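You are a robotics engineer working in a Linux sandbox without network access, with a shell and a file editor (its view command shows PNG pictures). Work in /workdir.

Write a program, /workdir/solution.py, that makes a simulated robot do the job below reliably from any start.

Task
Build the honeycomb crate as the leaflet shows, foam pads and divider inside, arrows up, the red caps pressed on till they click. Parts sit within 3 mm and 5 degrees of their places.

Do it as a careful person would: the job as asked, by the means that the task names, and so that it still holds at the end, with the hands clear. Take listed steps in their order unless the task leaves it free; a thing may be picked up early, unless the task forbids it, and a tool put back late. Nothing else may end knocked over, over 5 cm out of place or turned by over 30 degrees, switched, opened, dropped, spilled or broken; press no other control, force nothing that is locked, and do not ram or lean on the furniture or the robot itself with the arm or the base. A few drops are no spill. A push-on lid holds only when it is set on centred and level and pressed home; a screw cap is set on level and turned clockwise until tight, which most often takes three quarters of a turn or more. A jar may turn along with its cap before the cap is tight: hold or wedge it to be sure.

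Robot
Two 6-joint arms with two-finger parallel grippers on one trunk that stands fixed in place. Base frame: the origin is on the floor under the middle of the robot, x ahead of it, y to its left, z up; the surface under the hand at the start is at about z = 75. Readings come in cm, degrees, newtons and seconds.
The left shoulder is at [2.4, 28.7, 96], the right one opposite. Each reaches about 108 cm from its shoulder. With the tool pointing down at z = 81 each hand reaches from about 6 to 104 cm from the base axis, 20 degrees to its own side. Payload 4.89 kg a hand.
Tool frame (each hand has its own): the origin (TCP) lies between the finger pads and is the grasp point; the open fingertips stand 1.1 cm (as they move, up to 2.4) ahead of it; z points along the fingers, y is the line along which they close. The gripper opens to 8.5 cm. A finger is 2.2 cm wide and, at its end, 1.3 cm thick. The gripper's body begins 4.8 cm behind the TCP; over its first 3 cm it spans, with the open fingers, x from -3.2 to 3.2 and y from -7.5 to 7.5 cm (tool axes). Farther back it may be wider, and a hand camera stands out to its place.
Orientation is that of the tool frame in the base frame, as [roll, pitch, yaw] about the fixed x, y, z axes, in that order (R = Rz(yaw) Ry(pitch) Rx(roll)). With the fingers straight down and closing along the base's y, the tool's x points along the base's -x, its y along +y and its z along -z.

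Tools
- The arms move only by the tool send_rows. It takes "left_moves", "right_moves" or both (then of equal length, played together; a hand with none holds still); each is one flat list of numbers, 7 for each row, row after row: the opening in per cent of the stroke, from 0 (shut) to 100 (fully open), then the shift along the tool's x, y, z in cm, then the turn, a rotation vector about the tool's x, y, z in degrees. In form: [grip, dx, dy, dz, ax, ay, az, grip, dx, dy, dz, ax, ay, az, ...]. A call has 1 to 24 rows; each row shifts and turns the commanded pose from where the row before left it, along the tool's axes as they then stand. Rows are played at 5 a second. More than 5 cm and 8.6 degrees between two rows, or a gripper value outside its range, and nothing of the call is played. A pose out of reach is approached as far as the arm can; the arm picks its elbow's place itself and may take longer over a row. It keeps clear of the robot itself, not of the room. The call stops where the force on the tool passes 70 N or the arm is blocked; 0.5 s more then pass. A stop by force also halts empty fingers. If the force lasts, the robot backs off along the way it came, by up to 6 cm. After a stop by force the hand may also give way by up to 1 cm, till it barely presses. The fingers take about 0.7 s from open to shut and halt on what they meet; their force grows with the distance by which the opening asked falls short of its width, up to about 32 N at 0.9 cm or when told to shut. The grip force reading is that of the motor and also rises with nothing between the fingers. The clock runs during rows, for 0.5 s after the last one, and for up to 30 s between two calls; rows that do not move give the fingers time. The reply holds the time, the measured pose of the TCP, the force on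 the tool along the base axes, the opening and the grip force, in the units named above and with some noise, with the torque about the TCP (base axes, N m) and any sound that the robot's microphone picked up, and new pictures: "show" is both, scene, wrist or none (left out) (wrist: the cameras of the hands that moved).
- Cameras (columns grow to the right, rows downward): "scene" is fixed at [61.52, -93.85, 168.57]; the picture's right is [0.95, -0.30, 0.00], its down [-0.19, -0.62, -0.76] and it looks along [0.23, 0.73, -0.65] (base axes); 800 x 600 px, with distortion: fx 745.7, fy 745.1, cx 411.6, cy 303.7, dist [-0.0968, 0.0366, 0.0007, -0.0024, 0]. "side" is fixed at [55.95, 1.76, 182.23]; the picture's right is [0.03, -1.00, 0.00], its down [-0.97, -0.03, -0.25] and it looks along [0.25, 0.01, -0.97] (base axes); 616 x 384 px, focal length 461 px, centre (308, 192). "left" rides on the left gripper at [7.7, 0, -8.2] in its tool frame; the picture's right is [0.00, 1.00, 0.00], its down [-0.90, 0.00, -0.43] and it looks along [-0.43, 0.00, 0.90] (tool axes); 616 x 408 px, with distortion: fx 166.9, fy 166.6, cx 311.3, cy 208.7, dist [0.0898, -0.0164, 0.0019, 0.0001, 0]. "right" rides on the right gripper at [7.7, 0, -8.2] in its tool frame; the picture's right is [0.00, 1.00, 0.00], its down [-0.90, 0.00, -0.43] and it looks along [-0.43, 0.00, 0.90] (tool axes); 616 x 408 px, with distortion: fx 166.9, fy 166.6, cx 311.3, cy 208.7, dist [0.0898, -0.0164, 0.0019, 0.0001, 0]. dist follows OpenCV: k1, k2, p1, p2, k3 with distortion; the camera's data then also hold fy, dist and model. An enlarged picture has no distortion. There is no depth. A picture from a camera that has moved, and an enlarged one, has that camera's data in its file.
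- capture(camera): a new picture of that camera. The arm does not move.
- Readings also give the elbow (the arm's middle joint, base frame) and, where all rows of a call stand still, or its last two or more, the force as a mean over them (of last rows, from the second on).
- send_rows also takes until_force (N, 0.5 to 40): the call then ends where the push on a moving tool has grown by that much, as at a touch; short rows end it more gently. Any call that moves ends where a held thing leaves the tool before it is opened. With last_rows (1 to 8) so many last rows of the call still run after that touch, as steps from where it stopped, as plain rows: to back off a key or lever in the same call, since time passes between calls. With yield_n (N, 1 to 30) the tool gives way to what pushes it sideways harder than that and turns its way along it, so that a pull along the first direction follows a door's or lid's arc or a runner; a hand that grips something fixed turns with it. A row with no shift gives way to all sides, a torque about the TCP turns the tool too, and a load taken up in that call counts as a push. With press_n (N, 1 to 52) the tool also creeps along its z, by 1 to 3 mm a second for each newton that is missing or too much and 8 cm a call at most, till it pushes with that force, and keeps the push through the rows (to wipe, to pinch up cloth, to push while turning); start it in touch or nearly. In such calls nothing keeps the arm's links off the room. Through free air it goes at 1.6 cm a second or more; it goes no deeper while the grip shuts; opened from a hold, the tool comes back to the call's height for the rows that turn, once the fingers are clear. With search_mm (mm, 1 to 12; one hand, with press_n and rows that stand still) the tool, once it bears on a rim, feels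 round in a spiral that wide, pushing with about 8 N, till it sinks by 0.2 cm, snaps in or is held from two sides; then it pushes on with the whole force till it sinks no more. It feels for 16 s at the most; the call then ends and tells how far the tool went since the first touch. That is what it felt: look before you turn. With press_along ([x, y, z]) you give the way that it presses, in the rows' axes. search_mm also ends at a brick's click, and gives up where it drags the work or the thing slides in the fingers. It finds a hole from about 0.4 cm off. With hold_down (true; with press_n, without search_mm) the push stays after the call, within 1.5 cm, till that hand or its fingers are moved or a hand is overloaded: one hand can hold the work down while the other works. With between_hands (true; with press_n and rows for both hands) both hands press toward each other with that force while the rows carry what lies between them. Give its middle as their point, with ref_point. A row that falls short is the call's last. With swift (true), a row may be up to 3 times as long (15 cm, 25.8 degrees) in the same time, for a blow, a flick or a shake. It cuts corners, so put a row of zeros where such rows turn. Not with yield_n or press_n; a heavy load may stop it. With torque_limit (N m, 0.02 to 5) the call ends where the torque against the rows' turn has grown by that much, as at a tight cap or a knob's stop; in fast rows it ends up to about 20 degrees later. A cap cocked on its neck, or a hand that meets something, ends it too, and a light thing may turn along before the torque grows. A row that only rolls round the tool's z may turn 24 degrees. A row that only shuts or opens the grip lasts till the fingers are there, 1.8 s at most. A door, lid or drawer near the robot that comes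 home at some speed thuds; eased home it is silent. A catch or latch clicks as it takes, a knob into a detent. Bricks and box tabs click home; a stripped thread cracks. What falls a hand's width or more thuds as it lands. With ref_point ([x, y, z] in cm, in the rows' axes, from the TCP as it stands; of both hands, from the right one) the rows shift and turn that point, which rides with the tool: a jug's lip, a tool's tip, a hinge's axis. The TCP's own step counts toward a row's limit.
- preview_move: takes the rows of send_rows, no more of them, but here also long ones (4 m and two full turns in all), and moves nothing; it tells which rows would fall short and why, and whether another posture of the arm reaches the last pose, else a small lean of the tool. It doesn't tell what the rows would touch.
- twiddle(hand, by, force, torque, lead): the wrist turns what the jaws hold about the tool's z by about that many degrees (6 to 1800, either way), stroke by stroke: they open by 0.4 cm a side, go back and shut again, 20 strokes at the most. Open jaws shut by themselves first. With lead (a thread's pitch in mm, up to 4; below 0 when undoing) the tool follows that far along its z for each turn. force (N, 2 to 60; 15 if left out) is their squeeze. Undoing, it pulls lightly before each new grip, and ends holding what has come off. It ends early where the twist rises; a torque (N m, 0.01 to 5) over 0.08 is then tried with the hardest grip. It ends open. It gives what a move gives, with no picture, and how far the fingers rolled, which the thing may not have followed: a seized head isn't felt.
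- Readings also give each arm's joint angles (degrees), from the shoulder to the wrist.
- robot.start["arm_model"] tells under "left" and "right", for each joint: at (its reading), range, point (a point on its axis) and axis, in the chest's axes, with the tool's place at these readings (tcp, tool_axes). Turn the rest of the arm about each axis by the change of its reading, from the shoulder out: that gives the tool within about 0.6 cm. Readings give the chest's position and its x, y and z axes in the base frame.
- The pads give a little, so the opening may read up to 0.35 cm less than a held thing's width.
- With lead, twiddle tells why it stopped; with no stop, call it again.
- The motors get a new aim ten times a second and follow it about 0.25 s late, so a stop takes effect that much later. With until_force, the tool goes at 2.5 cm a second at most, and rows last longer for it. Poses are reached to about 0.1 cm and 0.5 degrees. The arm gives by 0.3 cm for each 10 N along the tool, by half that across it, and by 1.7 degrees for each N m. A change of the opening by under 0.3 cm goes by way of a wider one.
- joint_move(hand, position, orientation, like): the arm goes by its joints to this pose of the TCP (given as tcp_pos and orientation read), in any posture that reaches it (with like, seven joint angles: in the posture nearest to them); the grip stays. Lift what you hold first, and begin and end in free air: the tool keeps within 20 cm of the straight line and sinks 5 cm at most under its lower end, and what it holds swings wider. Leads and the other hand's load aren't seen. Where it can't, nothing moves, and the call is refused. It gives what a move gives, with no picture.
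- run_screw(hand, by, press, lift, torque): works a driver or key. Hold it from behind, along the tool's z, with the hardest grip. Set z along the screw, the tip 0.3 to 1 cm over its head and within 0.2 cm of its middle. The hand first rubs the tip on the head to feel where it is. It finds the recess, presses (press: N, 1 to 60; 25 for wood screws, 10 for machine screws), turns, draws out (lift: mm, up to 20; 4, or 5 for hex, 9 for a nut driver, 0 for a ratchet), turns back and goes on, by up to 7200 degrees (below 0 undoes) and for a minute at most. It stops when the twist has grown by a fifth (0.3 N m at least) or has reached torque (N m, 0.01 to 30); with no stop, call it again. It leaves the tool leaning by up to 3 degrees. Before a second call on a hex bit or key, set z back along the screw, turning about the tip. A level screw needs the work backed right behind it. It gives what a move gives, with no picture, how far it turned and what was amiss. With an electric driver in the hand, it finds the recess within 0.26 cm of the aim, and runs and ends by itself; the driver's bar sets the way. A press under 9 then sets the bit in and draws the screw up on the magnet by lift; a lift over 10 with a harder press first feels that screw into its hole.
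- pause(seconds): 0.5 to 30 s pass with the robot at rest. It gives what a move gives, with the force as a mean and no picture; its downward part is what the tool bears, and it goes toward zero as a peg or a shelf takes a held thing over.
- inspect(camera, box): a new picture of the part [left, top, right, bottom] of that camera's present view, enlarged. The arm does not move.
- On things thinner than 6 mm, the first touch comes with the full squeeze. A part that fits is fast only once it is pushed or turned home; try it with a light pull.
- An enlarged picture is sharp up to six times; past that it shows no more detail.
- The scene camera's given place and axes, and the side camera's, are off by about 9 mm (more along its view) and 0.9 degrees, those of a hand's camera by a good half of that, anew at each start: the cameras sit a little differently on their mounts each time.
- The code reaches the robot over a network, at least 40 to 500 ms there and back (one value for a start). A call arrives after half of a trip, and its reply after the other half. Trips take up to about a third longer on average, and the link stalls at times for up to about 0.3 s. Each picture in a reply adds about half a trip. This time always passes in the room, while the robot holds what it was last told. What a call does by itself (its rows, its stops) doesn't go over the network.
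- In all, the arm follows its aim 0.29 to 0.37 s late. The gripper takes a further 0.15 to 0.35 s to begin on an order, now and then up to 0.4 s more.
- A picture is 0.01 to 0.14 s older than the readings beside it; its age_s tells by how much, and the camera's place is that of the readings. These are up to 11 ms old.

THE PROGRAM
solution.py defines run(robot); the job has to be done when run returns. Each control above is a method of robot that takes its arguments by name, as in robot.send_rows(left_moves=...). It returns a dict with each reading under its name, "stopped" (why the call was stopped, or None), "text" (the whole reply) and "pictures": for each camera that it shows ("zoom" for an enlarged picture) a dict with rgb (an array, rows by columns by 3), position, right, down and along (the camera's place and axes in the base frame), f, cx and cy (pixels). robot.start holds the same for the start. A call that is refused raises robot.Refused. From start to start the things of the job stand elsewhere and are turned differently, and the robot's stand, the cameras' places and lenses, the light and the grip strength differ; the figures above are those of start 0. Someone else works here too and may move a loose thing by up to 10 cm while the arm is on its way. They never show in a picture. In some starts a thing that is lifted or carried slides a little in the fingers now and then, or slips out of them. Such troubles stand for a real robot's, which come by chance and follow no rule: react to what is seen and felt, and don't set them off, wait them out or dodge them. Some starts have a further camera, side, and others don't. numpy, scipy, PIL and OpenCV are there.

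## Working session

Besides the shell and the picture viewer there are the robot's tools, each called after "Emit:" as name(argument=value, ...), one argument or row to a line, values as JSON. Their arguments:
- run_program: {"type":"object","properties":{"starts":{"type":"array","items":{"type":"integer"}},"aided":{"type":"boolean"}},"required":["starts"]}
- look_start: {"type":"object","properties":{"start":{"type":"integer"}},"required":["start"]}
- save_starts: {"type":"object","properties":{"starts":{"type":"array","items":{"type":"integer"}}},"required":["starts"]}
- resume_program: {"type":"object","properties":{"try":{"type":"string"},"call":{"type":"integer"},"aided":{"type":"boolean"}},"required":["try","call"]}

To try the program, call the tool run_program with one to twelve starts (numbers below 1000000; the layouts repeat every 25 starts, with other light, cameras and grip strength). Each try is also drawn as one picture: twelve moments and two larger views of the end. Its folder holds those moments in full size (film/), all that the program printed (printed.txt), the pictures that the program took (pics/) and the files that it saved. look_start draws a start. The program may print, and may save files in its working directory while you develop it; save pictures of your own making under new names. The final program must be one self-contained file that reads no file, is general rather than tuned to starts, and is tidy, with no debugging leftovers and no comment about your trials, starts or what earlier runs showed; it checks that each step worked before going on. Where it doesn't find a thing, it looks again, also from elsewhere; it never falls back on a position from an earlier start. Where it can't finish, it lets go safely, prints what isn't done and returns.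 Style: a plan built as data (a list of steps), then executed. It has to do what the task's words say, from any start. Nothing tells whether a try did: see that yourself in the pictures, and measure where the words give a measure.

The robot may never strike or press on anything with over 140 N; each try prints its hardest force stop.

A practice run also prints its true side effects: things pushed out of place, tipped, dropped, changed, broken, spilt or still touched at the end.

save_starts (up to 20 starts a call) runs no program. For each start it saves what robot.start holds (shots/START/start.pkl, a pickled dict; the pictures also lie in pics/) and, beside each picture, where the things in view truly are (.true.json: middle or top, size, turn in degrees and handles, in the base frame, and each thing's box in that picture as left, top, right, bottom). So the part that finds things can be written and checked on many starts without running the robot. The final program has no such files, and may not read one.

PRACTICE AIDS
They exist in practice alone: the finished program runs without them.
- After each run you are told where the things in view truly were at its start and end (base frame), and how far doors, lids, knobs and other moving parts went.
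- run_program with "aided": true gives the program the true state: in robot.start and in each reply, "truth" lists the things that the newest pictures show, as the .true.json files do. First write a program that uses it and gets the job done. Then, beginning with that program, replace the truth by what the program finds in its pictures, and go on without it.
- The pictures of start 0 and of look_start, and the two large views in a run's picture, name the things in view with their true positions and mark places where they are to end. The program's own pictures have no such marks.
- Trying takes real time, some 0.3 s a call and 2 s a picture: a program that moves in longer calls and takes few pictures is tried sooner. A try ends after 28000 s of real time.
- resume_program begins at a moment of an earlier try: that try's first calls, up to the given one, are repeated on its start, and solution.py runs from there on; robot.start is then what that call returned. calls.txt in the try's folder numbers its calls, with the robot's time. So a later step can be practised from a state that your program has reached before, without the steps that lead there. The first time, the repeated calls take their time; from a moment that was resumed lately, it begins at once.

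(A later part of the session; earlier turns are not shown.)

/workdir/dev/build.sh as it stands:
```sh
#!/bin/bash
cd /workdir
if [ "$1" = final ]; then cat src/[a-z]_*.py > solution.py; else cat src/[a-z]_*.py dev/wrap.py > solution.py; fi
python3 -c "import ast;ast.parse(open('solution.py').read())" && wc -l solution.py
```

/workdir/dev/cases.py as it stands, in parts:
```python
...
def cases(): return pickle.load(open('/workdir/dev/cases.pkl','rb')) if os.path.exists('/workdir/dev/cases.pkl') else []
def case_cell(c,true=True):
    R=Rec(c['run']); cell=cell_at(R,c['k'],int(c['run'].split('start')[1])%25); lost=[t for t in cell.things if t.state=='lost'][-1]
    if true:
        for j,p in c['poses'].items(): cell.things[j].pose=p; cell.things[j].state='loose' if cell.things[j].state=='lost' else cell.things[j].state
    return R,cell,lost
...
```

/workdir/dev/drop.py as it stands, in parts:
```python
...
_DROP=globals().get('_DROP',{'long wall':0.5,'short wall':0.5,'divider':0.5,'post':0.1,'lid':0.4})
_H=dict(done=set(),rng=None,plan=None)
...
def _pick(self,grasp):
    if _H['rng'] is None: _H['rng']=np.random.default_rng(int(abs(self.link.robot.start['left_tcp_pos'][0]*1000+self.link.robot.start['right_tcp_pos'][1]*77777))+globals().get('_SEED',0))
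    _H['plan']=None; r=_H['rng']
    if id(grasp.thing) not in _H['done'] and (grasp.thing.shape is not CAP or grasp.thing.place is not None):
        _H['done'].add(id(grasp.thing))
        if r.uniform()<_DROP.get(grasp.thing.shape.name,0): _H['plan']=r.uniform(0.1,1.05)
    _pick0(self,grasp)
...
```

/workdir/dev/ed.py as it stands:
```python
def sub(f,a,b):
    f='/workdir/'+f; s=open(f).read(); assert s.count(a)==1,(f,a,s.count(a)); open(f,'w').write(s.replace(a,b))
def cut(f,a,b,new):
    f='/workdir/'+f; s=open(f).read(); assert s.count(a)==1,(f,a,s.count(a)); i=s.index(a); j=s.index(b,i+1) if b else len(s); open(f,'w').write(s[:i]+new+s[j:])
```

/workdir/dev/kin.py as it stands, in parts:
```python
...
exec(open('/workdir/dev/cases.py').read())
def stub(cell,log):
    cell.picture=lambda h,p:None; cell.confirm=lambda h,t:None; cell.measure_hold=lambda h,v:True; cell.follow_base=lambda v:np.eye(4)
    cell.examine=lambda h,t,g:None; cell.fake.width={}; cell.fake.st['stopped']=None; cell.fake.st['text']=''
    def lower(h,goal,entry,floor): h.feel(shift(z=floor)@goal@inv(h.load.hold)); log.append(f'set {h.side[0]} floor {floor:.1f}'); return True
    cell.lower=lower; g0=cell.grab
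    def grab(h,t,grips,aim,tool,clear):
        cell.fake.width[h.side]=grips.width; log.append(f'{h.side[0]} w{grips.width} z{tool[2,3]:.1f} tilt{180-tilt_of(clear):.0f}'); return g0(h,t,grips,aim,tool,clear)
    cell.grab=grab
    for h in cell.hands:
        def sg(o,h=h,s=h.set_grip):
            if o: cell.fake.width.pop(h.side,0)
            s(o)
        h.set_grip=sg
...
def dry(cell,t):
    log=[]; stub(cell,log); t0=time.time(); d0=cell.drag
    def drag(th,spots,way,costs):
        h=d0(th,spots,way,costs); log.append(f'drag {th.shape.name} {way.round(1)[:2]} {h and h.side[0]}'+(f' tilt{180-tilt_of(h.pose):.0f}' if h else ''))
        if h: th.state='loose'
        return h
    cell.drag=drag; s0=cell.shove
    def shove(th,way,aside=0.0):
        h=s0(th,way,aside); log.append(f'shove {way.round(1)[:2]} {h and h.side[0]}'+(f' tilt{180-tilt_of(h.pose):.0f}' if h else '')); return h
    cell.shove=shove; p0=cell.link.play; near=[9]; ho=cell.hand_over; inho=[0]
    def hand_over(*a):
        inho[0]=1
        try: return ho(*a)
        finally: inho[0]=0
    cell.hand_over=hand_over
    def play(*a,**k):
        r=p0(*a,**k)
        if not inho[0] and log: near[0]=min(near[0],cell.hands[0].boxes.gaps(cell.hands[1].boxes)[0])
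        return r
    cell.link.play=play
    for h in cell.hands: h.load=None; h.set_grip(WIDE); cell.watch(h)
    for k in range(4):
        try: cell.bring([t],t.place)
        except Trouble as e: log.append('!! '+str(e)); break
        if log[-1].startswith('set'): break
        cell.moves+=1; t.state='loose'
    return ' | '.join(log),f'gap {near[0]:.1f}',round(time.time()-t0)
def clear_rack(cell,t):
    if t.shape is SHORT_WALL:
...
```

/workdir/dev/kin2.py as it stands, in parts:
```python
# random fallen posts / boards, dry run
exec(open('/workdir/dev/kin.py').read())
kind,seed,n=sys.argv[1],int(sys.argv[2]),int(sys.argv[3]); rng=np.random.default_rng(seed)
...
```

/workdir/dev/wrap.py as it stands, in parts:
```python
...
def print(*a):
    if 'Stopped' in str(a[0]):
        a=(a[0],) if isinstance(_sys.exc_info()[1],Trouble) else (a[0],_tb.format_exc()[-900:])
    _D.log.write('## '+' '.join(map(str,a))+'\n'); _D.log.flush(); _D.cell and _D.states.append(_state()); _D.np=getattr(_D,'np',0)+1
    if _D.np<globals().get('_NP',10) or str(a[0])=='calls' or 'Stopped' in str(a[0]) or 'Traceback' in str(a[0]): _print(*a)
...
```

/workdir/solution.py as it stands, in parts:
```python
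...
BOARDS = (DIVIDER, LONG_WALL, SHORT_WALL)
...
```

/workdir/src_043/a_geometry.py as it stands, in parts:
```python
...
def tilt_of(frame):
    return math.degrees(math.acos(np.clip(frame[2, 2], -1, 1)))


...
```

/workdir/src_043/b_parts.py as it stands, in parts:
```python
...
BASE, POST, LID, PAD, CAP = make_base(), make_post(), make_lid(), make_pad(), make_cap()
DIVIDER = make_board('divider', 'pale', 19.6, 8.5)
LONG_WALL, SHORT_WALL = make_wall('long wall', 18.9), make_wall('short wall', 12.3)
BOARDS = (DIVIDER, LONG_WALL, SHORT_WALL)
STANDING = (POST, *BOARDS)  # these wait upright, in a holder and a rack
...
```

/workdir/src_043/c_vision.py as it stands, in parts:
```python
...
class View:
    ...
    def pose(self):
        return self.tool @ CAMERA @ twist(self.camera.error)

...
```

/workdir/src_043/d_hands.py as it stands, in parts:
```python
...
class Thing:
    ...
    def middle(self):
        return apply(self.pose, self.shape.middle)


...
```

```bash
cd /workdir; python3 - <<'E'
exec(open('dev/ed.py').read())
sub('dev/kin.py',"        cell.moves+=1; t.state='loose'\n","        cell.moves+=1\n        for u in cell.things: u.state='loose' if u.state=='lost' else u.state\n")
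sub('dev/kin.py',"def stub(","import warnings; warnings.filterwarnings('ignore')\ndef stub(")
E
(timeout 560 python3 dev/kin.py 118 4 5 6 8 9 11 12 13 14 16 17 18 19 20 23 24 25 26 36 38 39 40 43 44 45 47 48 49 > /tmp/k1.txt 2>&1 & timeout 560 python3 dev/kin.py 56 57 58 61 64 65 68 69 70 72 75 76 77 79 80 82 83 84 85 90 94 95 97 98 99 102 103 108 123 128 > /tmp/k2.txt 2>&1; wait); cat /tmp/k1.txt /tmp/k2.txt | sed 's/short wall/sw/g; s/long wall/lw/g; s/ floor//g; s/tilt/t/g; s/w1.0 //g' | cut -c1-200
```

```text
118 lw drag lw [ 1.4 -0.1] r t0 | shove [  0.  -12.7] r t12 | shove [-0.  14.2] None | shove [-0.2 14.2] None | drag lw [-0.2 14.5] r t0 | shove [ 0.  -1.5] r t19 gap 5.0 12
4 divider r z9.3 t0 | set r 0.0 gap 5.0 2
5 lw shove [-0.   1.5] None | drag lw [-0.   1.8] l t12 | !! no hand can get at the lw gap 5.0 19
6 lw r z9.9 t51 | set r 2.8 gap 5.0 6
8 divider r z8.1 t30 | set r 0.0 gap 5.0 2
9 lw r z9.5 t1 | set r 0.0 gap 5.0 1
11 divider r z8.1 t30 | set r 0.0 gap 5.0 2
12 lw l z9.5 t9 | set l 0.0 gap 5.0 1
13 lw r z9.5 t1 | set r 0.0 gap 5.0 1
14 sw r z-1.2 t43 | !! the sw cannot be passed to the other hand gap 5.0 5
16 divider r z8.1 t27 | set r 0.0 gap 5.0 1
17 sw shove [-7.5 -0. ] r t0 | r z-1.2 t35 | l z9.8 t99 | set l 0.0 gap 5.0 19
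18 lw r z10.2 t20 | set r 0.0 gap 5.0 1
19 lw r z9.5 t16 | set r 0.0 gap 5.0 1
20 sw r z9.5 t10 | set r 0.0 gap 5.0 2
23 divider r z8.5 t11 | set r 0.0 gap 5.0 2
24 lw r z9.5 t0 | set r 0.0 gap 5.0 1
25 sw shove [4.5 0. ] r t0 | r z8.8 t35 | set r 5.2 gap 2.7 13
26 sw shove [ 0.  -4.5] r t0 | r z6.9 t23 | set r 7.1 gap 4.2 7
36 divider r z8.1 t18 | set r 0.0 gap 5.0 1
38 lw shove [0.  1.5] l t14 | l z11.1 t63 | set l 0.0 gap 5.0 12
39 sw r z5.0 t63 | set r 9.0 gap 5.0 6
40 sw r z9.5 t10 | set r 0.0 gap 5.0 2
43 divider r z9.7 t0 | set r 0.0 gap 5.0 1
44 lw l z9.5 t36 | set l 0.0 gap 5.0 1
45 sw shove [-4.5 -0.4] r t24 | r z1.2 t35 | l z9.5 t46 | set l 0.0 gap 5.0 12
47 divider r z9.6 t12 | set r 0.0 gap 5.0 2
48 lw l z9.5 t23 | set l 0.0 gap 5.0 1
49 sw shove [ 0.6 -1.4] None | shove [1.4 0.6] None | shove [0.  1.5] None | shove [ 1.5 -0. ] None | shove [ 1.4 -0.6] None | shove [0.6 1.4] None | drag sw [1.7 0.7] None | drag sw [ 0.7 -1.7] None 
56 divider l z8.1 t0 | set l 0.0 gap 5.0 0
57 lw r z9.2 t57 | set r 0.0 gap 5.0 1
58 lw l z9.5 t62 | set l 0.0 gap 5.0 1
61 divider r z9.7 t15 | set r 0.0 gap 5.0 2
64 divider r z8.1 t28 | set r 0.0 gap 5.0 2
65 lw r z9.5 t37 | set r 0.0 gap 5.0 1
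68 lw r z9.9 t41 | set r 0.0 gap 5.0 3
69 lw shove [-3.2  3.1] None | drag lw [-3.4  3.3] None | shove [  0.  -13.5] None | shove [-2.2 -0. ] None | shove [-2.2 -0. ] None | shove [-0.  3.] None | shove [-0.   2.2] None | shove [ 0.  -1.5]
70 sw l z10.6 t75 | set l 3.9 gap 5.0 5
72 sw r z9.5 t0 | set r 0.0 gap 5.0 1
75 sw shove [-4.5 -0. ] r t0 | r z-1.2 t36 | l z9.5 t98 | set l 0.0 gap 5.0 20
76 lw l z9.5 t0 | set l 0.0 gap 5.0 0
77 sw shove [0.5 1.4] r t0 | shove [ 0.  -1.5] l t36 | shove [  0.1 -13.5] r t0 | r z-1.2 t16 | l z10.1 t95 | set l 0.0 gap 3.6 16
79 divider drag divider [-2.1 -0. ] r t0 | r z8.9 t0 | set r 0.0 gap 5.0 8
80 sw shove [ 1.5 -0. ] None | shove [0.  1.5] None | shove [1.5 0. ] None | shove [ 0.  -1.5] None | shove [ 1.1 -1.1] None | shove [1.1 1.1] None | drag sw [ 1.8 -0. ] None | drag sw [0.  1.8] None 
82 divider r z9.6 t13 | set r 0.0 gap 5.0 3
83 lw r z10.7 t14 | set r 0.0 gap 5.0 1
84 sw shove [3.9 2.2] r t0 | r z6.9 t35 | set r 7.1 gap 2.8 11
85 sw r z9.5 t10 | set r 0.0 gap 5.0 2
90 sw r z10.6 t44 | l z-0.9 t94 | r z9.5 t55 | set r 0.0 gap 5.0 8
94 lw l z9.5 t67 | set l 0.0 gap 5.0 4
95 sw r z9.5 t27 | set r 0.0 gap 5.0 1
97 divider r z9.3 t1 | set r 0.0 gap 5.0 1
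98 lw r z9.9 t51 | set r 2.8 gap 5.0 5
99 sw r z9.6 t63 | set r 2.1 gap 3.0 2
102 divider l z8.1 t1 | set l 0.0 gap 5.0 1
103 sw shove [0.1 3. ] r t0 | r z-1.2 t45 | l z9.5 t96 | set l 0.0 gap 5.0 20
108 sw shove [3.6 1.1] r t0 | r z8.8 t35 | set r 5.2 gap 2.9 12
123 sw r z9.5 t10 | set r 0.0 gap 5.0 2
128 sw l z11.1 t32 | set l 0.0 gap 5.0 1
```

```bash
cd /workdir; cat > /tmp/c.py <<'E'
exec(open('/workdir/dev/cases.py').read())
for i in map(int,sys.argv[1:]):
    c=cases()[i]; R,cell,t=case_cell(c); print(i,c['run'],t.shape.name,'mid',t.middle.round(1),'normal',t.pose[:3,1].round(2),'x',t.pose[:3,0].round(2))
    print('    ',[(u.shape.name[:2],*u.middle.round(0).astype(int).tolist(),int(tilt_of(u.pose)),u.state[0]) for u in cell.things if u is not t and u.shape in STANDING+(LID,) and np.linalg.norm(u.middle-t.middle)<20])
E
python3 /tmp/c.py 5 14 49 69 80 118; grep -E '^(49|69|80) ' /tmp/k1.txt /tmp/k2.txt | sed -E 's/(shove|drag [a-z ]+) \[[^]]*\] None \| //g' | cut -c1-250
```

```text
5 028_start50 long wall mid [83.3  3.2 82.3] normal [ 0.66 -0.02  0.75] x [-0.64 -0.52  0.56]
     [('po', 82, 14, 87, 0, 'b'), ('po', 69, 14, 87, 0, 'b'), ('po', 82, -6, 87, 0, 'b'), ('po', 69, -6, 87, 0, 'b'), ('di', 75, 4, 85, 0, 'b')]
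14 028_start56 short wall mid [77.8  3.2 89.9] normal [ 0.2  -0.   -0.98] x [ 0.77 -0.62  0.16]
     [('po', 82, -6, 87, 0, 'b'), ('po', 68, 14, 87, 0, 'b'), ('po', 82, 14, 87, 0, 'b'), ('po', 68, -6, 87, 0, 'b'), ('lo', 82, 4, 85, 0, 'b'), ('lo', 68, 4, 85, 0, 'b'), ('di', 75, 4, 84, 0, 'b')]
49 035_start75 short wall mid [34.1 50.1  0.4] normal [-0.01 -0.01 -1.  ] x [ 0.38 -0.93  0.  ]
     []
69 040_start80 long wall mid [ 77.3 -18.8  77.5] normal [ 0. -0.  1.] x [ 0.01 -1.   -0.  ]
     [('po', 82, -6, 87, 0, 'b'), ('po', 69, -6, 87, 0, 'b'), ('lo', 79, -18, 82, 44, 'l'), ('sh', 70, -24, 81, 0, 'l'), ('sh', 67, -25, 81, 0, 'l')]
80 040_start85 short wall mid [ 46.8 -25.9  -0.4] normal [ 0.16 -0.11 -0.98] x [-0.   -0.99  0.11]
     []
118 043_start120 long wall mid [ 86.4 -22.2  76.8] normal [ 0.26 -0.   -0.96] x [ 0.01 -1.    0.  ]
     [('po', 82, -6, 87, 0, 'b'), ('lo', 76, -25, 81, 6, 'l'), ('sh', 70, -24, 81, 0, 'l')]
/tmp/k1.txt:49 short wall !! no hand can get at the short wall gap 9.0 2
/tmp/k2.txt:69 long wall !! no hand can get at the long wall gap 9.0 37
/tmp/k2.txt:80 short wall !! no hand can get at the short wall gap 9.0 3
```

```bash
cd /workdir; python3 - <<'E'
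exec(open('dev/ed.py').read())
sub('dev/drop.py',"        if r.uniform()<_DROP.get(grasp.thing.shape.name,0): _H['plan']=r.uniform(0.1,1.05)","        if r.uniform()<_DROP.get(grasp.thing.shape.name,0) and not (grasp.thing.shape in BOARDS and _H.get('boards')): _H['plan']=r.uniform(*globals().get('_SPAN',(0.1,1.05))); _H['boards']=_H.get('boards') or grasp.thing.shape in BOARDS")
E
awk 'length>100' src/*.py; dev/build.sh; (echo "_DROP={'short wall':0.75,'long wall':0.15,'cap':0.1}; _PADS=0.3; _SPAN=(0.1,0.8)"; cat dev/drop.py) >> solution.py; python3 -c "import solution"
```

```text
2714 solution.py
```

Emit:
run_program(
  starts=[128,129,130,131,132,133,134,135,136,137,138,139],
  aided=true,
)

```text
start 128: the program ran to its end; ended at 3304 s after 1177 calls; force stops 0; side effects: none; picture: runs/044_start128/film.png
truly, at the start (base frame, cm): corner post middle [90.5, -16.0, 82.1], turned -90.0 degrees; corner post middle [90.5, -20.0, 82.1], turned 0.0 degrees; corner post middle [89.5, -25.0, 82.1], turned 90.0 degrees; corner post middle [89.5, -31.0, 82.1], turned 180.0 degrees; short wall middle [66.4, -24.5, 80.8], turned -90.0 degrees; short wall middle [69.7, -24.5, 80.8], turned -90.0 degrees; white divider middle [73.0, -24.5, 80.0], turned -90.0 degrees; long wall middle [76.3, -24.5, 80.8], turned -90.0 degrees; long wall middle [79.6, -24.5, 80.8], turned -90.0 degrees; foam pad middle [87.2, 35.3, 76.0], turned -78.0 degrees; foam pad middle [97.1, 36.6, 76.0], turned -93.0 degrees; crate lid middle [72.3, 37.4, 77.2], turned -90.0 degrees; corner cap middle [90.4, 15.6, 75.9], turned -29.0 degrees; corner cap middle [95.2, 7.3, 75.9], turned 7.0 degrees; corner cap middle [90.1, 8.5, 75.9], turned -20.0 degrees;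 corner cap middle [92.3, -1.1, 75.9], turned 2.0 degrees
truly, at the end (base frame, cm): corner post middle [82.0, 13.8, 86.6], turned -180.0 degrees; corner post middle [82.0, -6.1, 86.6], turned 90.0 degrees; corner post middle [68.7, -6.0, 86.6], turned 0.0 degrees; corner post middle [68.6, 13.8, 86.6], turned -93.0 degrees; short wall middle [75.3, 14.3, 85.3], turned -180.0 degrees; short wall middle [75.3, -6.6, 85.3], turned 0.0 degrees; white divider middle [75.3, 3.8, 84.5], turned -90.0 degrees; long wall middle [68.1, 3.9, 85.3], turned -90.0 degrees; long wall middle [82.5, 3.9, 85.3], turned -90.0 degrees; foam pad middle [78.9, 4.0, 81.3], turned -91.0 degrees; foam pad middle [71.6, 4.0, 81.3], turned -90.0 degrees; crate lid middle [75.3, 3.8, 92.5], turned -90.0 degrees; corner cap middle [82.5, 14.4, 92.7], turned -49.0 degrees; corner cap middle [82.5, -6.6, 92.7], turned -32.0 degrees; corner cap middle [68.1, 14.4, 92.7], turned -30.0 degrees; corner cap middle [68.1, -6.6, 92.7], turned 3.0 degrees
  #235 right [76.81, -6.65, 97.02] [-0.3 -0.4  0. ] stopped in row 17 (right hand): the held thing left the tool; the comm ['heard: thud']
the post slipped out of the fingers; trying again
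the fingers did not get hold of the post; trying again
the post cannot be set down as it is held; trying again
  #486 right [89.46, -25.55, 91.52] [-0.4  0.2 -0.6]  ['heard: thud']
calls 1177 pictures 303 cpu 531 clock 3303.4 wall 2499 threads 2

start 129: the program ran to its end; ended at 1507 s after 687 calls; force stops 0; side effects: none; picture: runs/044_start129/film.png
truly, at the start (base frame, cm): corner post middle [90.5, -16.0, 82.1], turned -90.0 degrees; corner post middle [90.5, -20.0, 82.1], turned 0.0 degrees; corner post middle [89.5, -25.0, 82.1], turned 90.0 degrees; corner post middle [89.5, -31.0, 82.1], turned 180.0 degrees; short wall middle [66.4, -24.5, 80.8], turned -90.0 degrees; short wall middle [69.7, -24.5, 80.8], turned -90.0 degrees; white divider middle [73.0, -24.5, 80.0], turned -90.0 degrees; long wall middle [76.3, -24.5, 80.8], turned -90.0 degrees; long wall middle [79.6, -24.5, 80.8], turned -90.0 degrees; foam pad middle [89.7, 31.7, 76.0], turned -89.0 degrees; foam pad middle [97.5, 35.0, 76.0], turned -85.0 degrees; crate lid middle [75.1, 38.0, 77.2], turned -93.0 degrees; corner cap middle [96.1, 3.9, 75.9], turned 6.0 degrees; corner cap middle [91.1, 14.7, 75.9], turned -3.0 degrees; corner cap middle [90.2, 8.5, 75.9], turned -9.0 degrees; corner cap middle [89.6, -8.5, 75.9], turned -4.0 degrees
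truly, at the end (base frame, cm): corner post middle [81.9, -5.9, 86.6], turned 91.0 degrees; corner post middle [68.6, -6.0, 86.6], turned 1.0 degrees; corner post middle [81.8, 14.0, 86.6], turned -180.0 degrees; corner post middle [68.5, 13.9, 86.6], turned -90.0 degrees; short wall middle [75.3, -6.5, 85.3], turned 0.0 degrees; short wall middle [75.1, 14.5, 85.3], turned -180.0 degrees; white divider middle [75.2, 4.1, 84.5], turned -90.0 degrees; long wall middle [68.0, 4.0, 85.3], turned -90.0 degrees; long wall middle [82.4, 4.0, 85.3], turned -90.0 degrees; foam pad middle [78.9, 4.1, 81.3], turned -89.0 degrees; foam pad middle [71.6, 4.0, 81.3], turned -89.0 degrees; crate lid middle [75.2, 4.0, 92.5], turned -90.0 degrees; corner cap middle [82.3, 14.5, 92.7], turned -7.0 degrees; corner cap middle [67.9, 14.5, 92.7], turned -8.0 degrees; corner cap middle [68.0, -6.6, 92.7], turned 39.0 degrees; corner cap middle [82.4, -6.5, 92.7], turned -5.0 degrees
  #430 right [75.43, -20.29, 105.29] [0.1 0.  0. ]  ['heard: thud']
the short wall slipped out of the fingers; trying again
the cap slipped out of the fingers; trying again
calls 687 pictures 172 cpu 214 clock 1507.0 wall 1428 threads 2

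start 130: the program ran to its end; ended at 1652 s after 759 calls; force stops 0; side effects: none; picture: runs/044_start130/film.png
truly, at the start (base frame, cm): corner post middle [90.5, -16.0, 82.1], turned -90.0 degrees; corner post middle [90.5, -20.0, 82.1], turned 0.0 degrees; corner post middle [89.5, -25.0, 82.1], turned 90.0 degrees; corner post middle [89.5, -31.0, 82.1], turned 180.0 degrees; short wall middle [66.4, -24.5, 80.8], turned -90.0 degrees; short wall middle [69.7, -24.5, 80.8], turned -90.0 degrees; white divider middle [73.0, -24.5, 80.0], turned -90.0 degrees; long wall middle [76.3, -24.5, 80.8], turned -90.0 degrees; long wall middle [79.6, -24.5, 80.8], turned -90.0 degrees; foam pad middle [88.9, 31.3, 76.0], turned -94.0 degrees; foam pad middle [100.7, 31.1, 76.0], turned -71.0 degrees; crate lid middle [73.5, 36.2, 77.2], turned -83.0 degrees; corner cap middle [92.2, 18.6, 75.9], turned 16.0 degrees; corner cap middle [93.2, 10.5, 75.9], turned 16.0 degrees; corner cap middle [89.7, 1.3, 75.9], turned 1.0 degrees; corner cap middle [92.7, -4.1, 75.9], turned 29.0 degrees
truly, at the end (base frame, cm): corner post middle [81.8, -6.1, 86.6], turned 90.0 degrees; corner post middle [68.6, -6.1, 86.6], turned -1.0 degrees; corner post middle [81.8, 13.9, 86.6], turned 180.0 degrees; corner post middle [68.6, 13.9, 86.6], turned -90.0 degrees; short wall middle [75.2, 14.5, 85.3], turned 180.0 degrees; short wall middle [75.2, -6.6, 85.3], turned 0.0 degrees; white divider middle [75.1, 4.0, 84.5], turned -90.0 degrees; long wall middle [68.0, 3.9, 85.3], turned -90.0 degrees; long wall middle [82.3, 3.9, 85.3], turned -90.0 degrees; foam pad middle [78.8, 3.8, 81.3], turned -90.0 degrees; foam pad middle [71.4, 4.0, 81.3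], turned -90.0 degrees; crate lid middle [75.2, 3.8, 92.5], turned -90.0 degrees; corner cap middle [68.0, 14.4, 92.7], turned 33.0 degrees; corner cap middle [82.3, 14.4, 92.7], turned -1.0 degrees; corner cap middle [82.4, -6.6, 92.7], turned -19.0 degrees; corner cap middle [68.0, -6.6, 92.7], turned 30.0 degrees
NUDGED (0.6, 0, 0) left
the pad is not where it was left; trying again
  #440 right [75.66, -13.33, 104.73] [ 0.2  0.3 -0.1]  ['heard: thud']
the short wall slipped out of the fingers; trying again
the fingers did not get hold of the short wall; trying again
calls 759 pictures 194 cpu 211 clock 1652.1 wall 1487 threads 2

start 131: the program ran to its end; ended at 1559 s after 704 calls; force stops 0; side effects: none; picture: runs/044_start131/film.png
truly, at the start (base frame, cm): corner post middle [90.5, -16.0, 82.1], turned -90.0 degrees; corner post middle [90.5, -20.0, 82.1], turned 0.0 degrees; corner post middle [89.5, -25.0, 82.1], turned 90.0 degrees; corner post middle [89.5, -31.0, 82.1], turned 180.0 degrees; short wall middle [66.4, -24.5, 80.8], turned -90.0 degrees; short wall middle [69.7, -24.5, 80.8], turned -90.0 degrees; white divider middle [73.0, -24.5, 80.0], turned -90.0 degrees; long wall middle [76.3, -24.5, 80.8], turned -90.0 degrees; long wall middle [79.6, -24.5, 80.8], turned -90.0 degrees; foam pad middle [90.6, 33.1, 76.0], turned -90.0 degrees; foam pad middle [97.0, 31.0, 76.0], turned -90.0 degrees; crate lid middle [74.3, 33.0, 77.2], turned -86.0 degrees; corner cap middle [90.1, 17.0, 75.9], turned -24.0 degrees; corner cap middle [94.0, 11.4, 75.9], turned 7.0 degrees; corner cap middle [92.6, 5.8, 75.9], turned 11.0 degrees; corner cap middle [93.5, -1.3, 75.9], turned -28.0 degrees
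truly, at the end (base frame, cm): corner post middle [81.8, 14.1, 86.6], turned 180.0 degrees; corner post middle [68.5, -5.8, 86.6], turned 0.0 degrees; corner post middle [81.8, -5.9, 86.6], turned 90.0 degrees; corner post middle [68.5, 14.0, 86.6], turned -90.0 degrees; short wall middle [75.1, 14.6, 85.3], turned 180.0 degrees; short wall middle [75.1, -6.4, 85.3], turned 0.0 degrees; white divider middle [75.2, 4.1, 84.5], turned -90.0 degrees; long wall middle [68.0, 4.1, 85.3], turned -90.0 degrees; long wall middle [82.3, 4.1, 85.3], turned -90.0 degrees; foam pad middle [78.8, 4.2, 81.3], turned 90.0 degrees; foam pad middle [71.2, 4.2, 81.3], turned -90.0 degrees; crate lid middle [75.1, 4.1, 92.5], turned -90.0 degrees; corner cap middle [68.0, 14.6, 92.7], turned -47.0 degrees; corner cap middle [82.3, 14.6, 92.7], turned -3.0 degrees; corner cap middle [67.9, -6.4, 92.7], turned 101.0 degrees; corner cap middle [82.4, -6.4, 92.7], turned -50.0 degrees
the cap is not where it was; trying again
NUDGED (-0.6, 0, 0) left
the pad is not where it was left; trying again
  #429 right [75.88, -20.0, 103.91] [ 0.  -0.2 -0.7]  ['heard: thud']
the short wall slipped out of the fingers; trying again
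calls 704 pictures 192 cpu 248 clock 1559.2 wall 1502 threads 2

start 132: the program ran to its end; ended at 1269 s after 611 calls; force stops 0; side effects: none; picture: runs/044_start132/film.png
truly, at the start (base frame, cm): corner post middle [90.5, -16.0, 82.1], turned -90.0 degrees; corner post middle [90.5, -20.0, 82.1], turned 0.0 degrees; corner post middle [89.5, -25.0, 82.1], turned 90.0 degrees; corner post middle [89.5, -31.0, 82.1], turned 180.0 degrees; short wall middle [66.4, -24.5, 80.8], turned -90.0 degrees; short wall middle [69.7, -24.5, 80.8], turned -90.0 degrees; white divider middle [73.0, -24.5, 80.0], turned -90.0 degrees; long wall middle [76.3, -24.5, 80.8], turned -90.0 degrees; long wall middle [79.6, -24.5, 80.8], turned -90.0 degrees; foam pad middle [90.1, 32.3, 76.0], turned -93.0 degrees; foam pad middle [97.0, 31.0, 76.0], turned -90.0 degrees; crate lid middle [72.6, 36.0, 77.2], turned -83.0 degrees; corner cap middle [89.5, 17.5, 75.9], turned -2.0 degrees; corner cap middle [94.8, 8.5, 75.9], turned -32.0 degrees; corner cap middle [95.7, 2.6, 75.9], turned 2.0 degrees; corner cap middle [94.4, -4.5, 75.9], turned 21.0 degrees
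truly, at the end (base frame, cm): corner post middle [81.8, -5.8, 86.6], turned 89.0 degrees; corner post middle [68.4, -5.9, 86.6], turned 0.0 degrees; corner post middle [81.7, 14.0, 86.6], turned -180.0 degrees; corner post middle [68.5, 14.0, 86.6], turned -90.0 degrees; short wall middle [75.1, 14.6, 85.3], turned 180.0 degrees; short wall middle [75.0, -6.4, 85.3], turned 0.0 degrees; white divider middle [75.1, 4.2, 84.5], turned -90.0 degrees; long wall middle [67.9, 4.1, 85.3], turned -90.0 degrees; long wall middle [82.3, 4.1, 85.3], turned -90.0 degrees; foam pad middle [78.8, 4.0, 81.3], turned -90.0 degrees; foam pad middle [71.5, 4.1, 81.3], turned -89.0 degrees; crate lid middle [75.2, 4.0, 92.5], turned -90.0 degrees; corner cap middle [67.9, 14.6, 92.7], turned -13.0 degrees; corner cap middle [82.3, 14.6, 92.7], turned -46.0 degrees; corner cap middle [82.3, -6.4, 92.7], turned -50.0 degrees; corner cap middle [67.9, -6.4, 92.7], turned 35.0 degrees
  #354 right [76.36, -23.95, 103.59] [-0.6  0.  -0.4]  ['heard: thud']
the short wall slipped out of the fingers; trying again
calls 611 pictures 161 cpu 188 clock 1269.2 wall 1270 threads 2

start 133: the program ran to its end; ended at 1829 s after 724 calls; force stops 0; side effects: none; picture: runs/044_start133/film.png
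truly, at the start (base frame, cm): corner post middle [90.5, -16.0, 82.1], turned -90.0 degrees; corner post middle [90.5, -20.0, 82.1], turned 0.0 degrees; corner post middle [89.5, -25.0, 82.1], turned 90.0 degrees; corner post middle [89.5, -31.0, 82.1], turned 180.0 degrees; short wall middle [66.4, -24.5, 80.8], turned -90.0 degrees; short wall middle [69.7, -24.5, 80.8], turned -90.0 degrees; white divider middle [73.0, -24.5, 80.0], turned -90.0 degrees; long wall middle [76.3, -24.5, 80.8], turned -90.0 degrees; long wall middle [79.6, -24.5, 80.8], turned -90.0 degrees; foam pad middle [88.8, 30.4, 76.0], turned -92.0 degrees; foam pad middle [99.1, 31.7, 76.0], turned -74.0 degrees; crate lid middle [72.7, 36.7, 77.2], turned -83.0 degrees; corner cap middle [89.7, 12.7, 75.9], turned 6.0 degrees; corner cap middle [94.6, 10.5, 75.9], turned -14.0 degrees; corner cap middle [92.4, 1.3, 75.9], turned -16.0 degrees; corner cap middle [89.6, -5.9, 75.9], turned 0.0 degrees
truly, at the end (base frame, cm): corner post middle [81.9, 14.1, 86.6], turned -180.0 degrees; corner post middle [68.5, -5.9, 86.6], turned 0.0 degrees; corner post middle [81.9, -5.8, 86.6], turned 87.0 degrees; corner post middle [68.5, 14.1, 86.6], turned -90.0 degrees; short wall middle [75.1, -6.4, 85.3], turned -179.0 degrees; short wall middle [75.2, 14.6, 85.3], turned -180.0 degrees; white divider middle [75.2, 4.1, 84.5], turned -90.0 degrees; long wall middle [82.4, 4.2, 85.3], turned -90.0 degrees; long wall middle [68.0, 4.0, 85.3], turned -90.0 degrees; foam pad middle [78.8, 4.1, 81.3], turned -90.0 degrees; foam pad middle [71.5, 4.1, 81.3], turned -90.0 degrees; crate lid middle [75.2, 4.1, 92.5], turned -90.0 degrees; corner cap middle [67.9, 14.6, 92.7], turned 1.0 degrees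; corner cap middle [82.4, 14.6, 92.7], turned -28.0 degrees; corner cap middle [82.4, -6.4, 92.7], turned -50.0 degrees; corner cap middle [68.0, -6.4, 92.7], turned -25.0 degrees
  #208 right [85.72, -11.45, 100.14] [ 0.7 -2.  -0.1] stopped in row 14 (right hand): the held thing left the tool; the comm ['heard: thud']
the post slipped out of the fingers; trying again
the post slipped out of the fingers; trying again
  #410 right [81.49, -9.39, 106.73] [0.1 0.2 0.2]  ['heard: thud']
the long wall slipped out of the fingers; trying again
calls 724 pictures 194 cpu 307 clock 1829.0 wall 1684 threads 2

start 134: the program ran to its end; ended at 1428 s after 692 calls; force stops 0; side effects: none; picture: runs/044_start134/film.png
truly, at the start (base frame, cm): corner post middle [90.5, -16.0, 82.1], turned -90.0 degrees; corner post middle [90.5, -20.0, 82.1], turned 0.0 degrees; corner post middle [89.5, -25.0, 82.1], turned 90.0 degrees; corner post middle [89.5, -31.0, 82.1], turned 180.0 degrees; short wall middle [66.4, -24.5, 80.8], turned -90.0 degrees; short wall middle [69.7, -24.5, 80.8], turned -90.0 degrees; white divider middle [73.0, -24.5, 80.0], turned -90.0 degrees; long wall middle [76.3, -24.5, 80.8], turned -90.0 degrees; long wall middle [79.6, -24.5, 80.8], turned -90.0 degrees; foam pad middle [87.8, 31.2, 76.0], turned -98.0 degrees; foam pad middle [96.5, 29.1, 76.0], turned -96.0 degrees; crate lid middle [73.0, 36.2, 77.2], turned -92.0 degrees; corner cap middle [92.8, 12.0, 75.9], turned 15.0 degrees; corner cap middle [90.0, 6.0, 75.9], turned -1.0 degrees; corner cap middle [95.5, 0.8, 75.9], turned 18.0 degrees; corner cap middle [96.6, -4.6, 75.9], turned 11.0 degrees
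truly, at the end (base frame, cm): corner post middle [81.8, -5.9, 86.6], turned 90.0 degrees; corner post middle [68.5, -5.9, 86.6], turned 0.0 degrees; corner post middle [81.7, 14.0, 86.6], turned -180.0 degrees; corner post middle [68.5, 14.0, 86.6], turned -90.0 degrees; short wall middle [75.1, -6.4, 85.3], turned 180.0 degrees; short wall middle [75.1, 14.6, 85.3], turned 0.0 degrees; white divider middle [75.1, 4.0, 84.5], turned -90.0 degrees; long wall middle [67.9, 4.1, 85.3], turned -90.0 degrees; long wall middle [82.3, 4.1, 85.3], turned -90.0 degrees; foam pad middle [78.7, 4.1, 81.3], turned -90.0 degrees; foam pad middle [71.2, 4.1, 81.3], turned -90.0 degrees; crate lid middle [75.2, 4.0, 92.5], turned -90.0 degrees; corner cap middle [82.3, 14.6, 92.7], turned 10.0 degrees; corner cap middle [67.9, 14.6, 92.7], turned -12.0 degrees; corner cap middle [82.3, -6.4, 92.7], turned -2.0 degrees; corner cap middle [68.0, -6.4, 92.7], turned 56.0 degrees
  #363 right [73.96, 4.01, 105.58] [ 0.5  0.  -0.2]  ['heard: thud']
the long wall slipped out of the fingers; trying again
calls 692 pictures 181 cpu 220 clock 1428.4 wall 1399 threads 2

start 135: the program ran to its end; ended at 1383 s after 692 calls; force stops 0; side effects: none; picture: runs/044_start135/film.png
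truly, at the start (base frame, cm): corner post middle [90.5, -16.0, 82.1], turned -90.0 degrees; corner post middle [90.5, -20.0, 82.1], turned 0.0 degrees; corner post middle [89.5, -25.0, 82.1], turned 90.0 degrees; corner post middle [89.5, -31.0, 82.1], turned 180.0 degrees; short wall middle [66.4, -24.5, 80.8], turned -90.0 degrees; short wall middle [69.7, -24.5, 80.8], turned -90.0 degrees; white divider middle [73.0, -24.5, 80.0], turned -90.0 degrees; long wall middle [76.3, -24.5, 80.8], turned -90.0 degrees; long wall middle [79.6, -24.5, 80.8], turned -90.0 degrees; foam pad middle [88.7, 28.0, 76.0], turned -87.0 degrees; foam pad middle [97.0, 36.5, 76.0], turned -100.0 degrees; crate lid middle [73.5, 38.2, 77.2], turned -88.0 degrees; corner cap middle [92.2, 13.0, 75.9], turned -3.0 degrees; corner cap middle [95.6, 7.7, 75.9], turned -4.0 degrees; corner cap middle [91.6, 0.3, 75.9], turned -12.0 degrees; corner cap middle [97.9, -1.9, 75.9], turned -5.0 degrees
truly, at the end (base frame, cm): corner post middle [81.8, 13.9, 86.6], turned 180.0 degrees; corner post middle [68.4, -6.0, 86.6], turned 0.0 degrees; corner post middle [81.8, -6.0, 86.6], turned 90.0 degrees; corner post middle [68.5, 13.9, 86.6], turned -90.0 degrees; short wall middle [75.1, 14.5, 85.3], turned 0.0 degrees; short wall middle [75.1, -6.5, 85.3], turned 0.0 degrees; white divider middle [75.1, 4.0, 84.5], turned -90.0 degrees; long wall middle [67.9, 4.0, 85.3], turned -90.0 degrees; long wall middle [82.3, 3.9, 85.3], turned -90.0 degrees; foam pad middle [78.8, 3.9, 81.3], turned -90.0 degrees; foam pad middle [71.5, 4.0, 81.3], turned -90.0 degrees; crate lid middle [75.2, 3.9, 92.5], turned -90.0 degrees; corner cap middle [67.9, 14.4, 92.7], turned -11.0 degrees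; corner cap middle [82.3, 14.5, 92.7], turned -20.0 degrees; corner cap middle [82.4, -6.5, 92.7], turned -46.0 degrees; corner cap middle [67.9, -6.5, 92.7], turned -6.0 degrees
  #296 right [73.23, -20.72, 102.96] [-0.2 -1.3 -1.3] stopped in row 9 (right hand): the held thing left the tool; the comma ['heard: thud']
the divider slipped out of the fingers; trying again
  #437 right [76.35, -22.76, 103.61] [0.  0.3 0.6]  ['heard: thud']
the short wall slipped out of the fingers; trying again
calls 692 pictures 170 cpu 197 clock 1382.6 wall 1333 threads 2

start 136: the program ran to its end; ended at 1347 s after 651 calls; force stops 0; side effects: none; picture: runs/044_start136/film.png
truly, at the start (base frame, cm): corner post middle [90.5, -16.0, 82.1], turned -90.0 degrees; corner post middle [90.5, -20.0, 82.1], turned 0.0 degrees; corner post middle [89.5, -25.0, 82.1], turned 90.0 degrees; corner post middle [89.5, -31.0, 82.1], turned 180.0 degrees; short wall middle [66.4, -24.5, 80.8], turned -90.0 degrees; short wall middle [69.7, -24.5, 80.8], turned -90.0 degrees; white divider middle [73.0, -24.5, 80.0], turned -90.0 degrees; long wall middle [76.3, -24.5, 80.8], turned -90.0 degrees; long wall middle [79.6, -24.5, 80.8], turned -90.0 degrees; foam pad middle [90.3, 28.9, 76.0], turned -89.0 degrees; foam pad middle [98.8, 26.1, 76.0], turned -96.0 degrees; crate lid middle [75.4, 36.1, 77.2], turned -90.0 degrees; corner cap middle [96.5, 2.1, 75.9], turned 8.0 degrees; corner cap middle [92.1, 11.6, 75.9], turned 14.0 degrees; corner cap middle [90.5, 2.5, 75.9], turned 20.0 degrees; corner cap middle [89.4, -5.9, 75.9], turned -6.0 degrees
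truly, at the end (base frame, cm): corner post middle [81.9, -5.9, 86.6], turned 90.0 degrees; corner post middle [68.6, -6.0, 86.6], turned 1.0 degrees; corner post middle [81.7, 14.0, 86.6], turned 178.0 degrees; corner post middle [68.5, 14.0, 86.6], turned -90.0 degrees; short wall middle [75.1, 14.6, 85.3], turned -180.0 degrees; short wall middle [75.2, -6.4, 85.3], turned -180.0 degrees; white divider middle [75.1, 4.3, 84.5], turned -90.0 degrees; long wall middle [68.0, 4.1, 85.3], turned -90.0 degrees; long wall middle [82.3, 4.1, 85.3], turned -89.0 degrees; foam pad middle [78.8, 4.0, 81.3], turned -90.0 degrees; foam pad middle [71.4, 4.1, 81.3], turned -89.0 degrees; crate lid middle [75.3, 4.0, 92.5], turned -89.0 degrees; corner cap middle [82.5, -6.4, 92.7], turned -41.0 degrees; corner cap middle [67.9, 14.5, 92.7], turned 8.0 degrees; corner cap middle [82.3, 14.6, 92.7], turned 10.0 degrees; corner cap middle [68.1, -6.5, 92.7], turned -3.0 degrees
  #381 right [75.99, -19.74, 103.89] [-0.3 -0.9 -0.2]  ['heard: thud']
the short wall slipped out of the fingers; trying again
calls 651 pictures 164 cpu 190 clock 1346.6 wall 1323 threads 2

start 137: the program ran to its end; ended at 1545 s after 653 calls; force stops 0; side effects: none; picture: runs/044_start137/film.png
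truly, at the start (base frame, cm): corner post middle [90.5, -16.0, 82.1], turned -90.0 degrees; corner post middle [90.5, -20.0, 82.1], turned 0.0 degrees; corner post middle [89.5, -25.0, 82.1], turned 90.0 degrees; corner post middle [89.5, -31.0, 82.1], turned 180.0 degrees; short wall middle [66.4, -24.5, 80.8], turned -90.0 degrees; short wall middle [69.7, -24.5, 80.8], turned -90.0 degrees; white divider middle [73.0, -24.5, 80.0], turned -90.0 degrees; long wall middle [76.3, -24.5, 80.8], turned -90.0 degrees; long wall middle [79.6, -24.5, 80.8], turned -90.0 degrees; foam pad middle [89.9, 28.5, 76.0], turned -89.0 degrees; foam pad middle [102.8, 30.4, 76.0], turned -62.0 degrees; crate lid middle [73.5, 37.3, 77.2], turned -80.0 degrees; corner cap middle [91.4, 17.0, 75.9], turned 10.0 degrees; corner cap middle [89.8, 5.7, 75.9], turned -7.0 degrees; corner cap middle [89.9, 0.3, 75.9], turned -5.0 degrees; corner cap middle [90.7, -8.6, 75.9], turned -3.0 degrees
truly, at the end (base frame, cm): corner post middle [81.8, 14.0, 86.6], turned 179.0 degrees; corner post middle [68.6, -6.0, 86.6], turned 0.0 degrees; corner post middle [81.9, -6.0, 86.6], turned 92.0 degrees; corner post middle [68.5, 13.9, 86.6], turned -90.0 degrees; short wall middle [75.2, 14.5, 85.3], turned 0.0 degrees; short wall middle [75.3, -6.6, 85.3], turned 180.0 degrees; white divider middle [75.3, 3.8, 84.5], turned -90.0 degrees; long wall middle [68.1, 3.9, 85.3], turned -90.0 degrees; long wall middle [82.4, 4.0, 85.3], turned -90.0 degrees; foam pad middle [79.0, 4.0, 81.3], turned -90.0 degrees; foam pad middle [71.5, 4.0, 81.3], turned -90.0 degrees; crate lid middle [75.3, 3.9, 92.5], turned -89.0 degrees; corner cap middle [68.0, 14.4, 92.7], turned 1.0 degrees;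 corner cap middle [82.4, 14.5, 92.7], turned 4.0 degrees; corner cap middle [68.1, -6.6, 92.7], turned 42.0 degrees; corner cap middle [82.5, -6.5, 92.7], turned 6.0 degrees
the cap is not where it was; trying again
the short wall slipped out of the fingers; trying again
calls 653 pictures 176 cpu 214 clock 1545.2 wall 1448 threads 2

start 138: the program ran to its end; ended at 1503 s after 697 calls; force stops 0; side effects: none; picture: runs/044_start138/film.png
truly, at the start (base frame, cm): corner post middle [90.5, -16.0, 82.1], turned -90.0 degrees; corner post middle [90.5, -20.0, 82.1], turned 0.0 degrees; corner post middle [89.5, -25.0, 82.1], turned 90.0 degrees; corner post middle [89.5, -31.0, 82.1], turned 180.0 degrees; short wall middle [66.4, -24.5, 80.8], turned -90.0 degrees; short wall middle [69.7, -24.5, 80.8], turned -90.0 degrees; white divider middle [73.0, -24.5, 80.0], turned -90.0 degrees; long wall middle [76.3, -24.5, 80.8], turned -90.0 degrees; long wall middle [79.6, -24.5, 80.8], turned -90.0 degrees; foam pad middle [89.2, 31.7, 76.0], turned -94.0 degrees; foam pad middle [96.4, 31.5, 76.0], turned -92.0 degrees; crate lid middle [74.9, 36.1, 77.2], turned -92.0 degrees; corner cap middle [96.8, 2.5, 75.9], turned 3.0 degrees; corner cap middle [91.4, 12.6, 75.9], turned -21.0 degrees; corner cap middle [89.9, 7.2, 75.9], turned -17.0 degrees; corner cap middle [93.9, -6.7, 75.9], turned -2.0 degrees
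truly, at the end (base frame, cm): corner post middle [81.7, 14.1, 86.6], turned 177.0 degrees; corner post middle [68.4, -5.9, 86.6], turned 0.0 degrees; corner post middle [81.7, -5.9, 86.6], turned 90.0 degrees; corner post middle [68.4, 14.0, 86.6], turned -89.0 degrees; short wall middle [75.1, 14.6, 85.3], turned -180.0 degrees; short wall middle [75.1, -6.4, 85.3], turned -180.0 degrees; white divider middle [75.1, 4.2, 84.5], turned -90.0 degrees; long wall middle [67.9, 4.0, 85.3], turned -90.0 degrees; long wall middle [82.3, 4.1, 85.3], turned -90.0 degrees; foam pad middle [78.9, 4.0, 81.3], turned -90.0 degrees; foam pad middle [71.6, 4.1, 81.3], turned -90.0 degrees; crate lid middle [75.1, 4.0, 92.5], turned -90.0 degrees; corner cap middle [67.9, -6.5, 92.7], turned 26.0 degrees; corner cap middle [67.9, 14.6, 92.7], turned -28.0 degrees; corner cap middle [82.3, 14.6, 92.7], turned -29.0 degrees; corner cap middle [82.3, -6.4, 92.7], turned 0.0 degrees
  #474 right [74.57, -5.2, 105.67] [-0.6 -0.7  0.6]  ['heard: thud']
the short wall slipped out of the fingers; trying again
calls 697 pictures 170 cpu 202 clock 1502.5 wall 1404 threads 2

start 139: the program ran to its end; ended at 1345 s after 606 calls; force stops 0; side effects: none; picture: runs/044_start139/film.png
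truly, at the start (base frame, cm): corner post middle [90.5, -16.0, 82.1], turned -90.0 degrees; corner post middle [90.5, -20.0, 82.1], turned 0.0 degrees; corner post middle [89.5, -25.0, 82.1], turned 90.0 degrees; corner post middle [89.5, -31.0, 82.1], turned 180.0 degrees; short wall middle [66.4, -24.5, 80.8], turned -90.0 degrees; short wall middle [69.7, -24.5, 80.8], turned -90.0 degrees; white divider middle [73.0, -24.5, 80.0], turned -90.0 degrees; long wall middle [76.3, -24.5, 80.8], turned -90.0 degrees; long wall middle [79.6, -24.5, 80.8], turned -90.0 degrees; foam pad middle [89.2, 31.0, 76.0], turned -89.0 degrees; foam pad middle [97.5, 28.5, 76.0], turned -88.0 degrees; crate lid middle [73.6, 38.1, 77.2], turned -101.0 degrees; corner cap middle [90.5, 14.8, 75.9], turned 1.0 degrees; corner cap middle [92.7, 9.8, 75.9], turned -15.0 degrees; corner cap middle [90.1, 2.6, 75.9], turned -2.0 degrees; corner cap middle [96.1, 0.4, 75.9], turned -23.0 degrees
truly, at the end (base frame, cm): corner post middle [81.9, 14.0, 86.6], turned 179.0 degrees; corner post middle [68.5, -5.8, 86.6], turned 0.0 degrees; corner post middle [81.8, -5.9, 86.6], turned 90.0 degrees; corner post middle [68.6, 14.0, 86.6], turned -89.0 degrees; short wall middle [75.2, -6.4, 85.3], turned 0.0 degrees; short wall middle [75.2, 14.6, 85.3], turned 180.0 degrees; white divider middle [75.2, 4.1, 84.5], turned -90.0 degrees; long wall middle [68.0, 4.1, 85.3], turned -90.0 degrees; long wall middle [82.4, 4.0, 85.3], turned -90.0 degrees; foam pad middle [78.8, 4.1, 81.3], turned -90.0 degrees; foam pad middle [71.4, 4.1, 81.3], turned -90.0 degrees; crate lid middle [75.2, 4.0, 92.5], turned -90.0 degrees; corner cap middle [68.0, 14.6, 92.7], turned -17.0 degrees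; corner cap middle [82.4, 14.6, 92.7], turned -20.0 degrees; corner cap middle [68.0, -6.4, 92.7], turned -25.0 degrees; corner cap middle [82.4, -6.5, 92.7], turned 151.0 degrees
the short wall slipped out of the fingers; trying again
  #533 left [76.27, -6.25, 101.0] [-0.1  0.7  0.4]  ['heard: thud']
  #545 left [68.12, -6.31, 96.01] [-1.4 -0.4 22.4]  ['heard: snap']
  #559 left [90.74, 23.19, 97.74] [ 0.  -0.6 -0.8]  ['heard: thud']
the cap slipped out of the fingers; trying again
calls 606 pictures 165 cpu 168 clock 1344.5 wall 1256 threads 2
```

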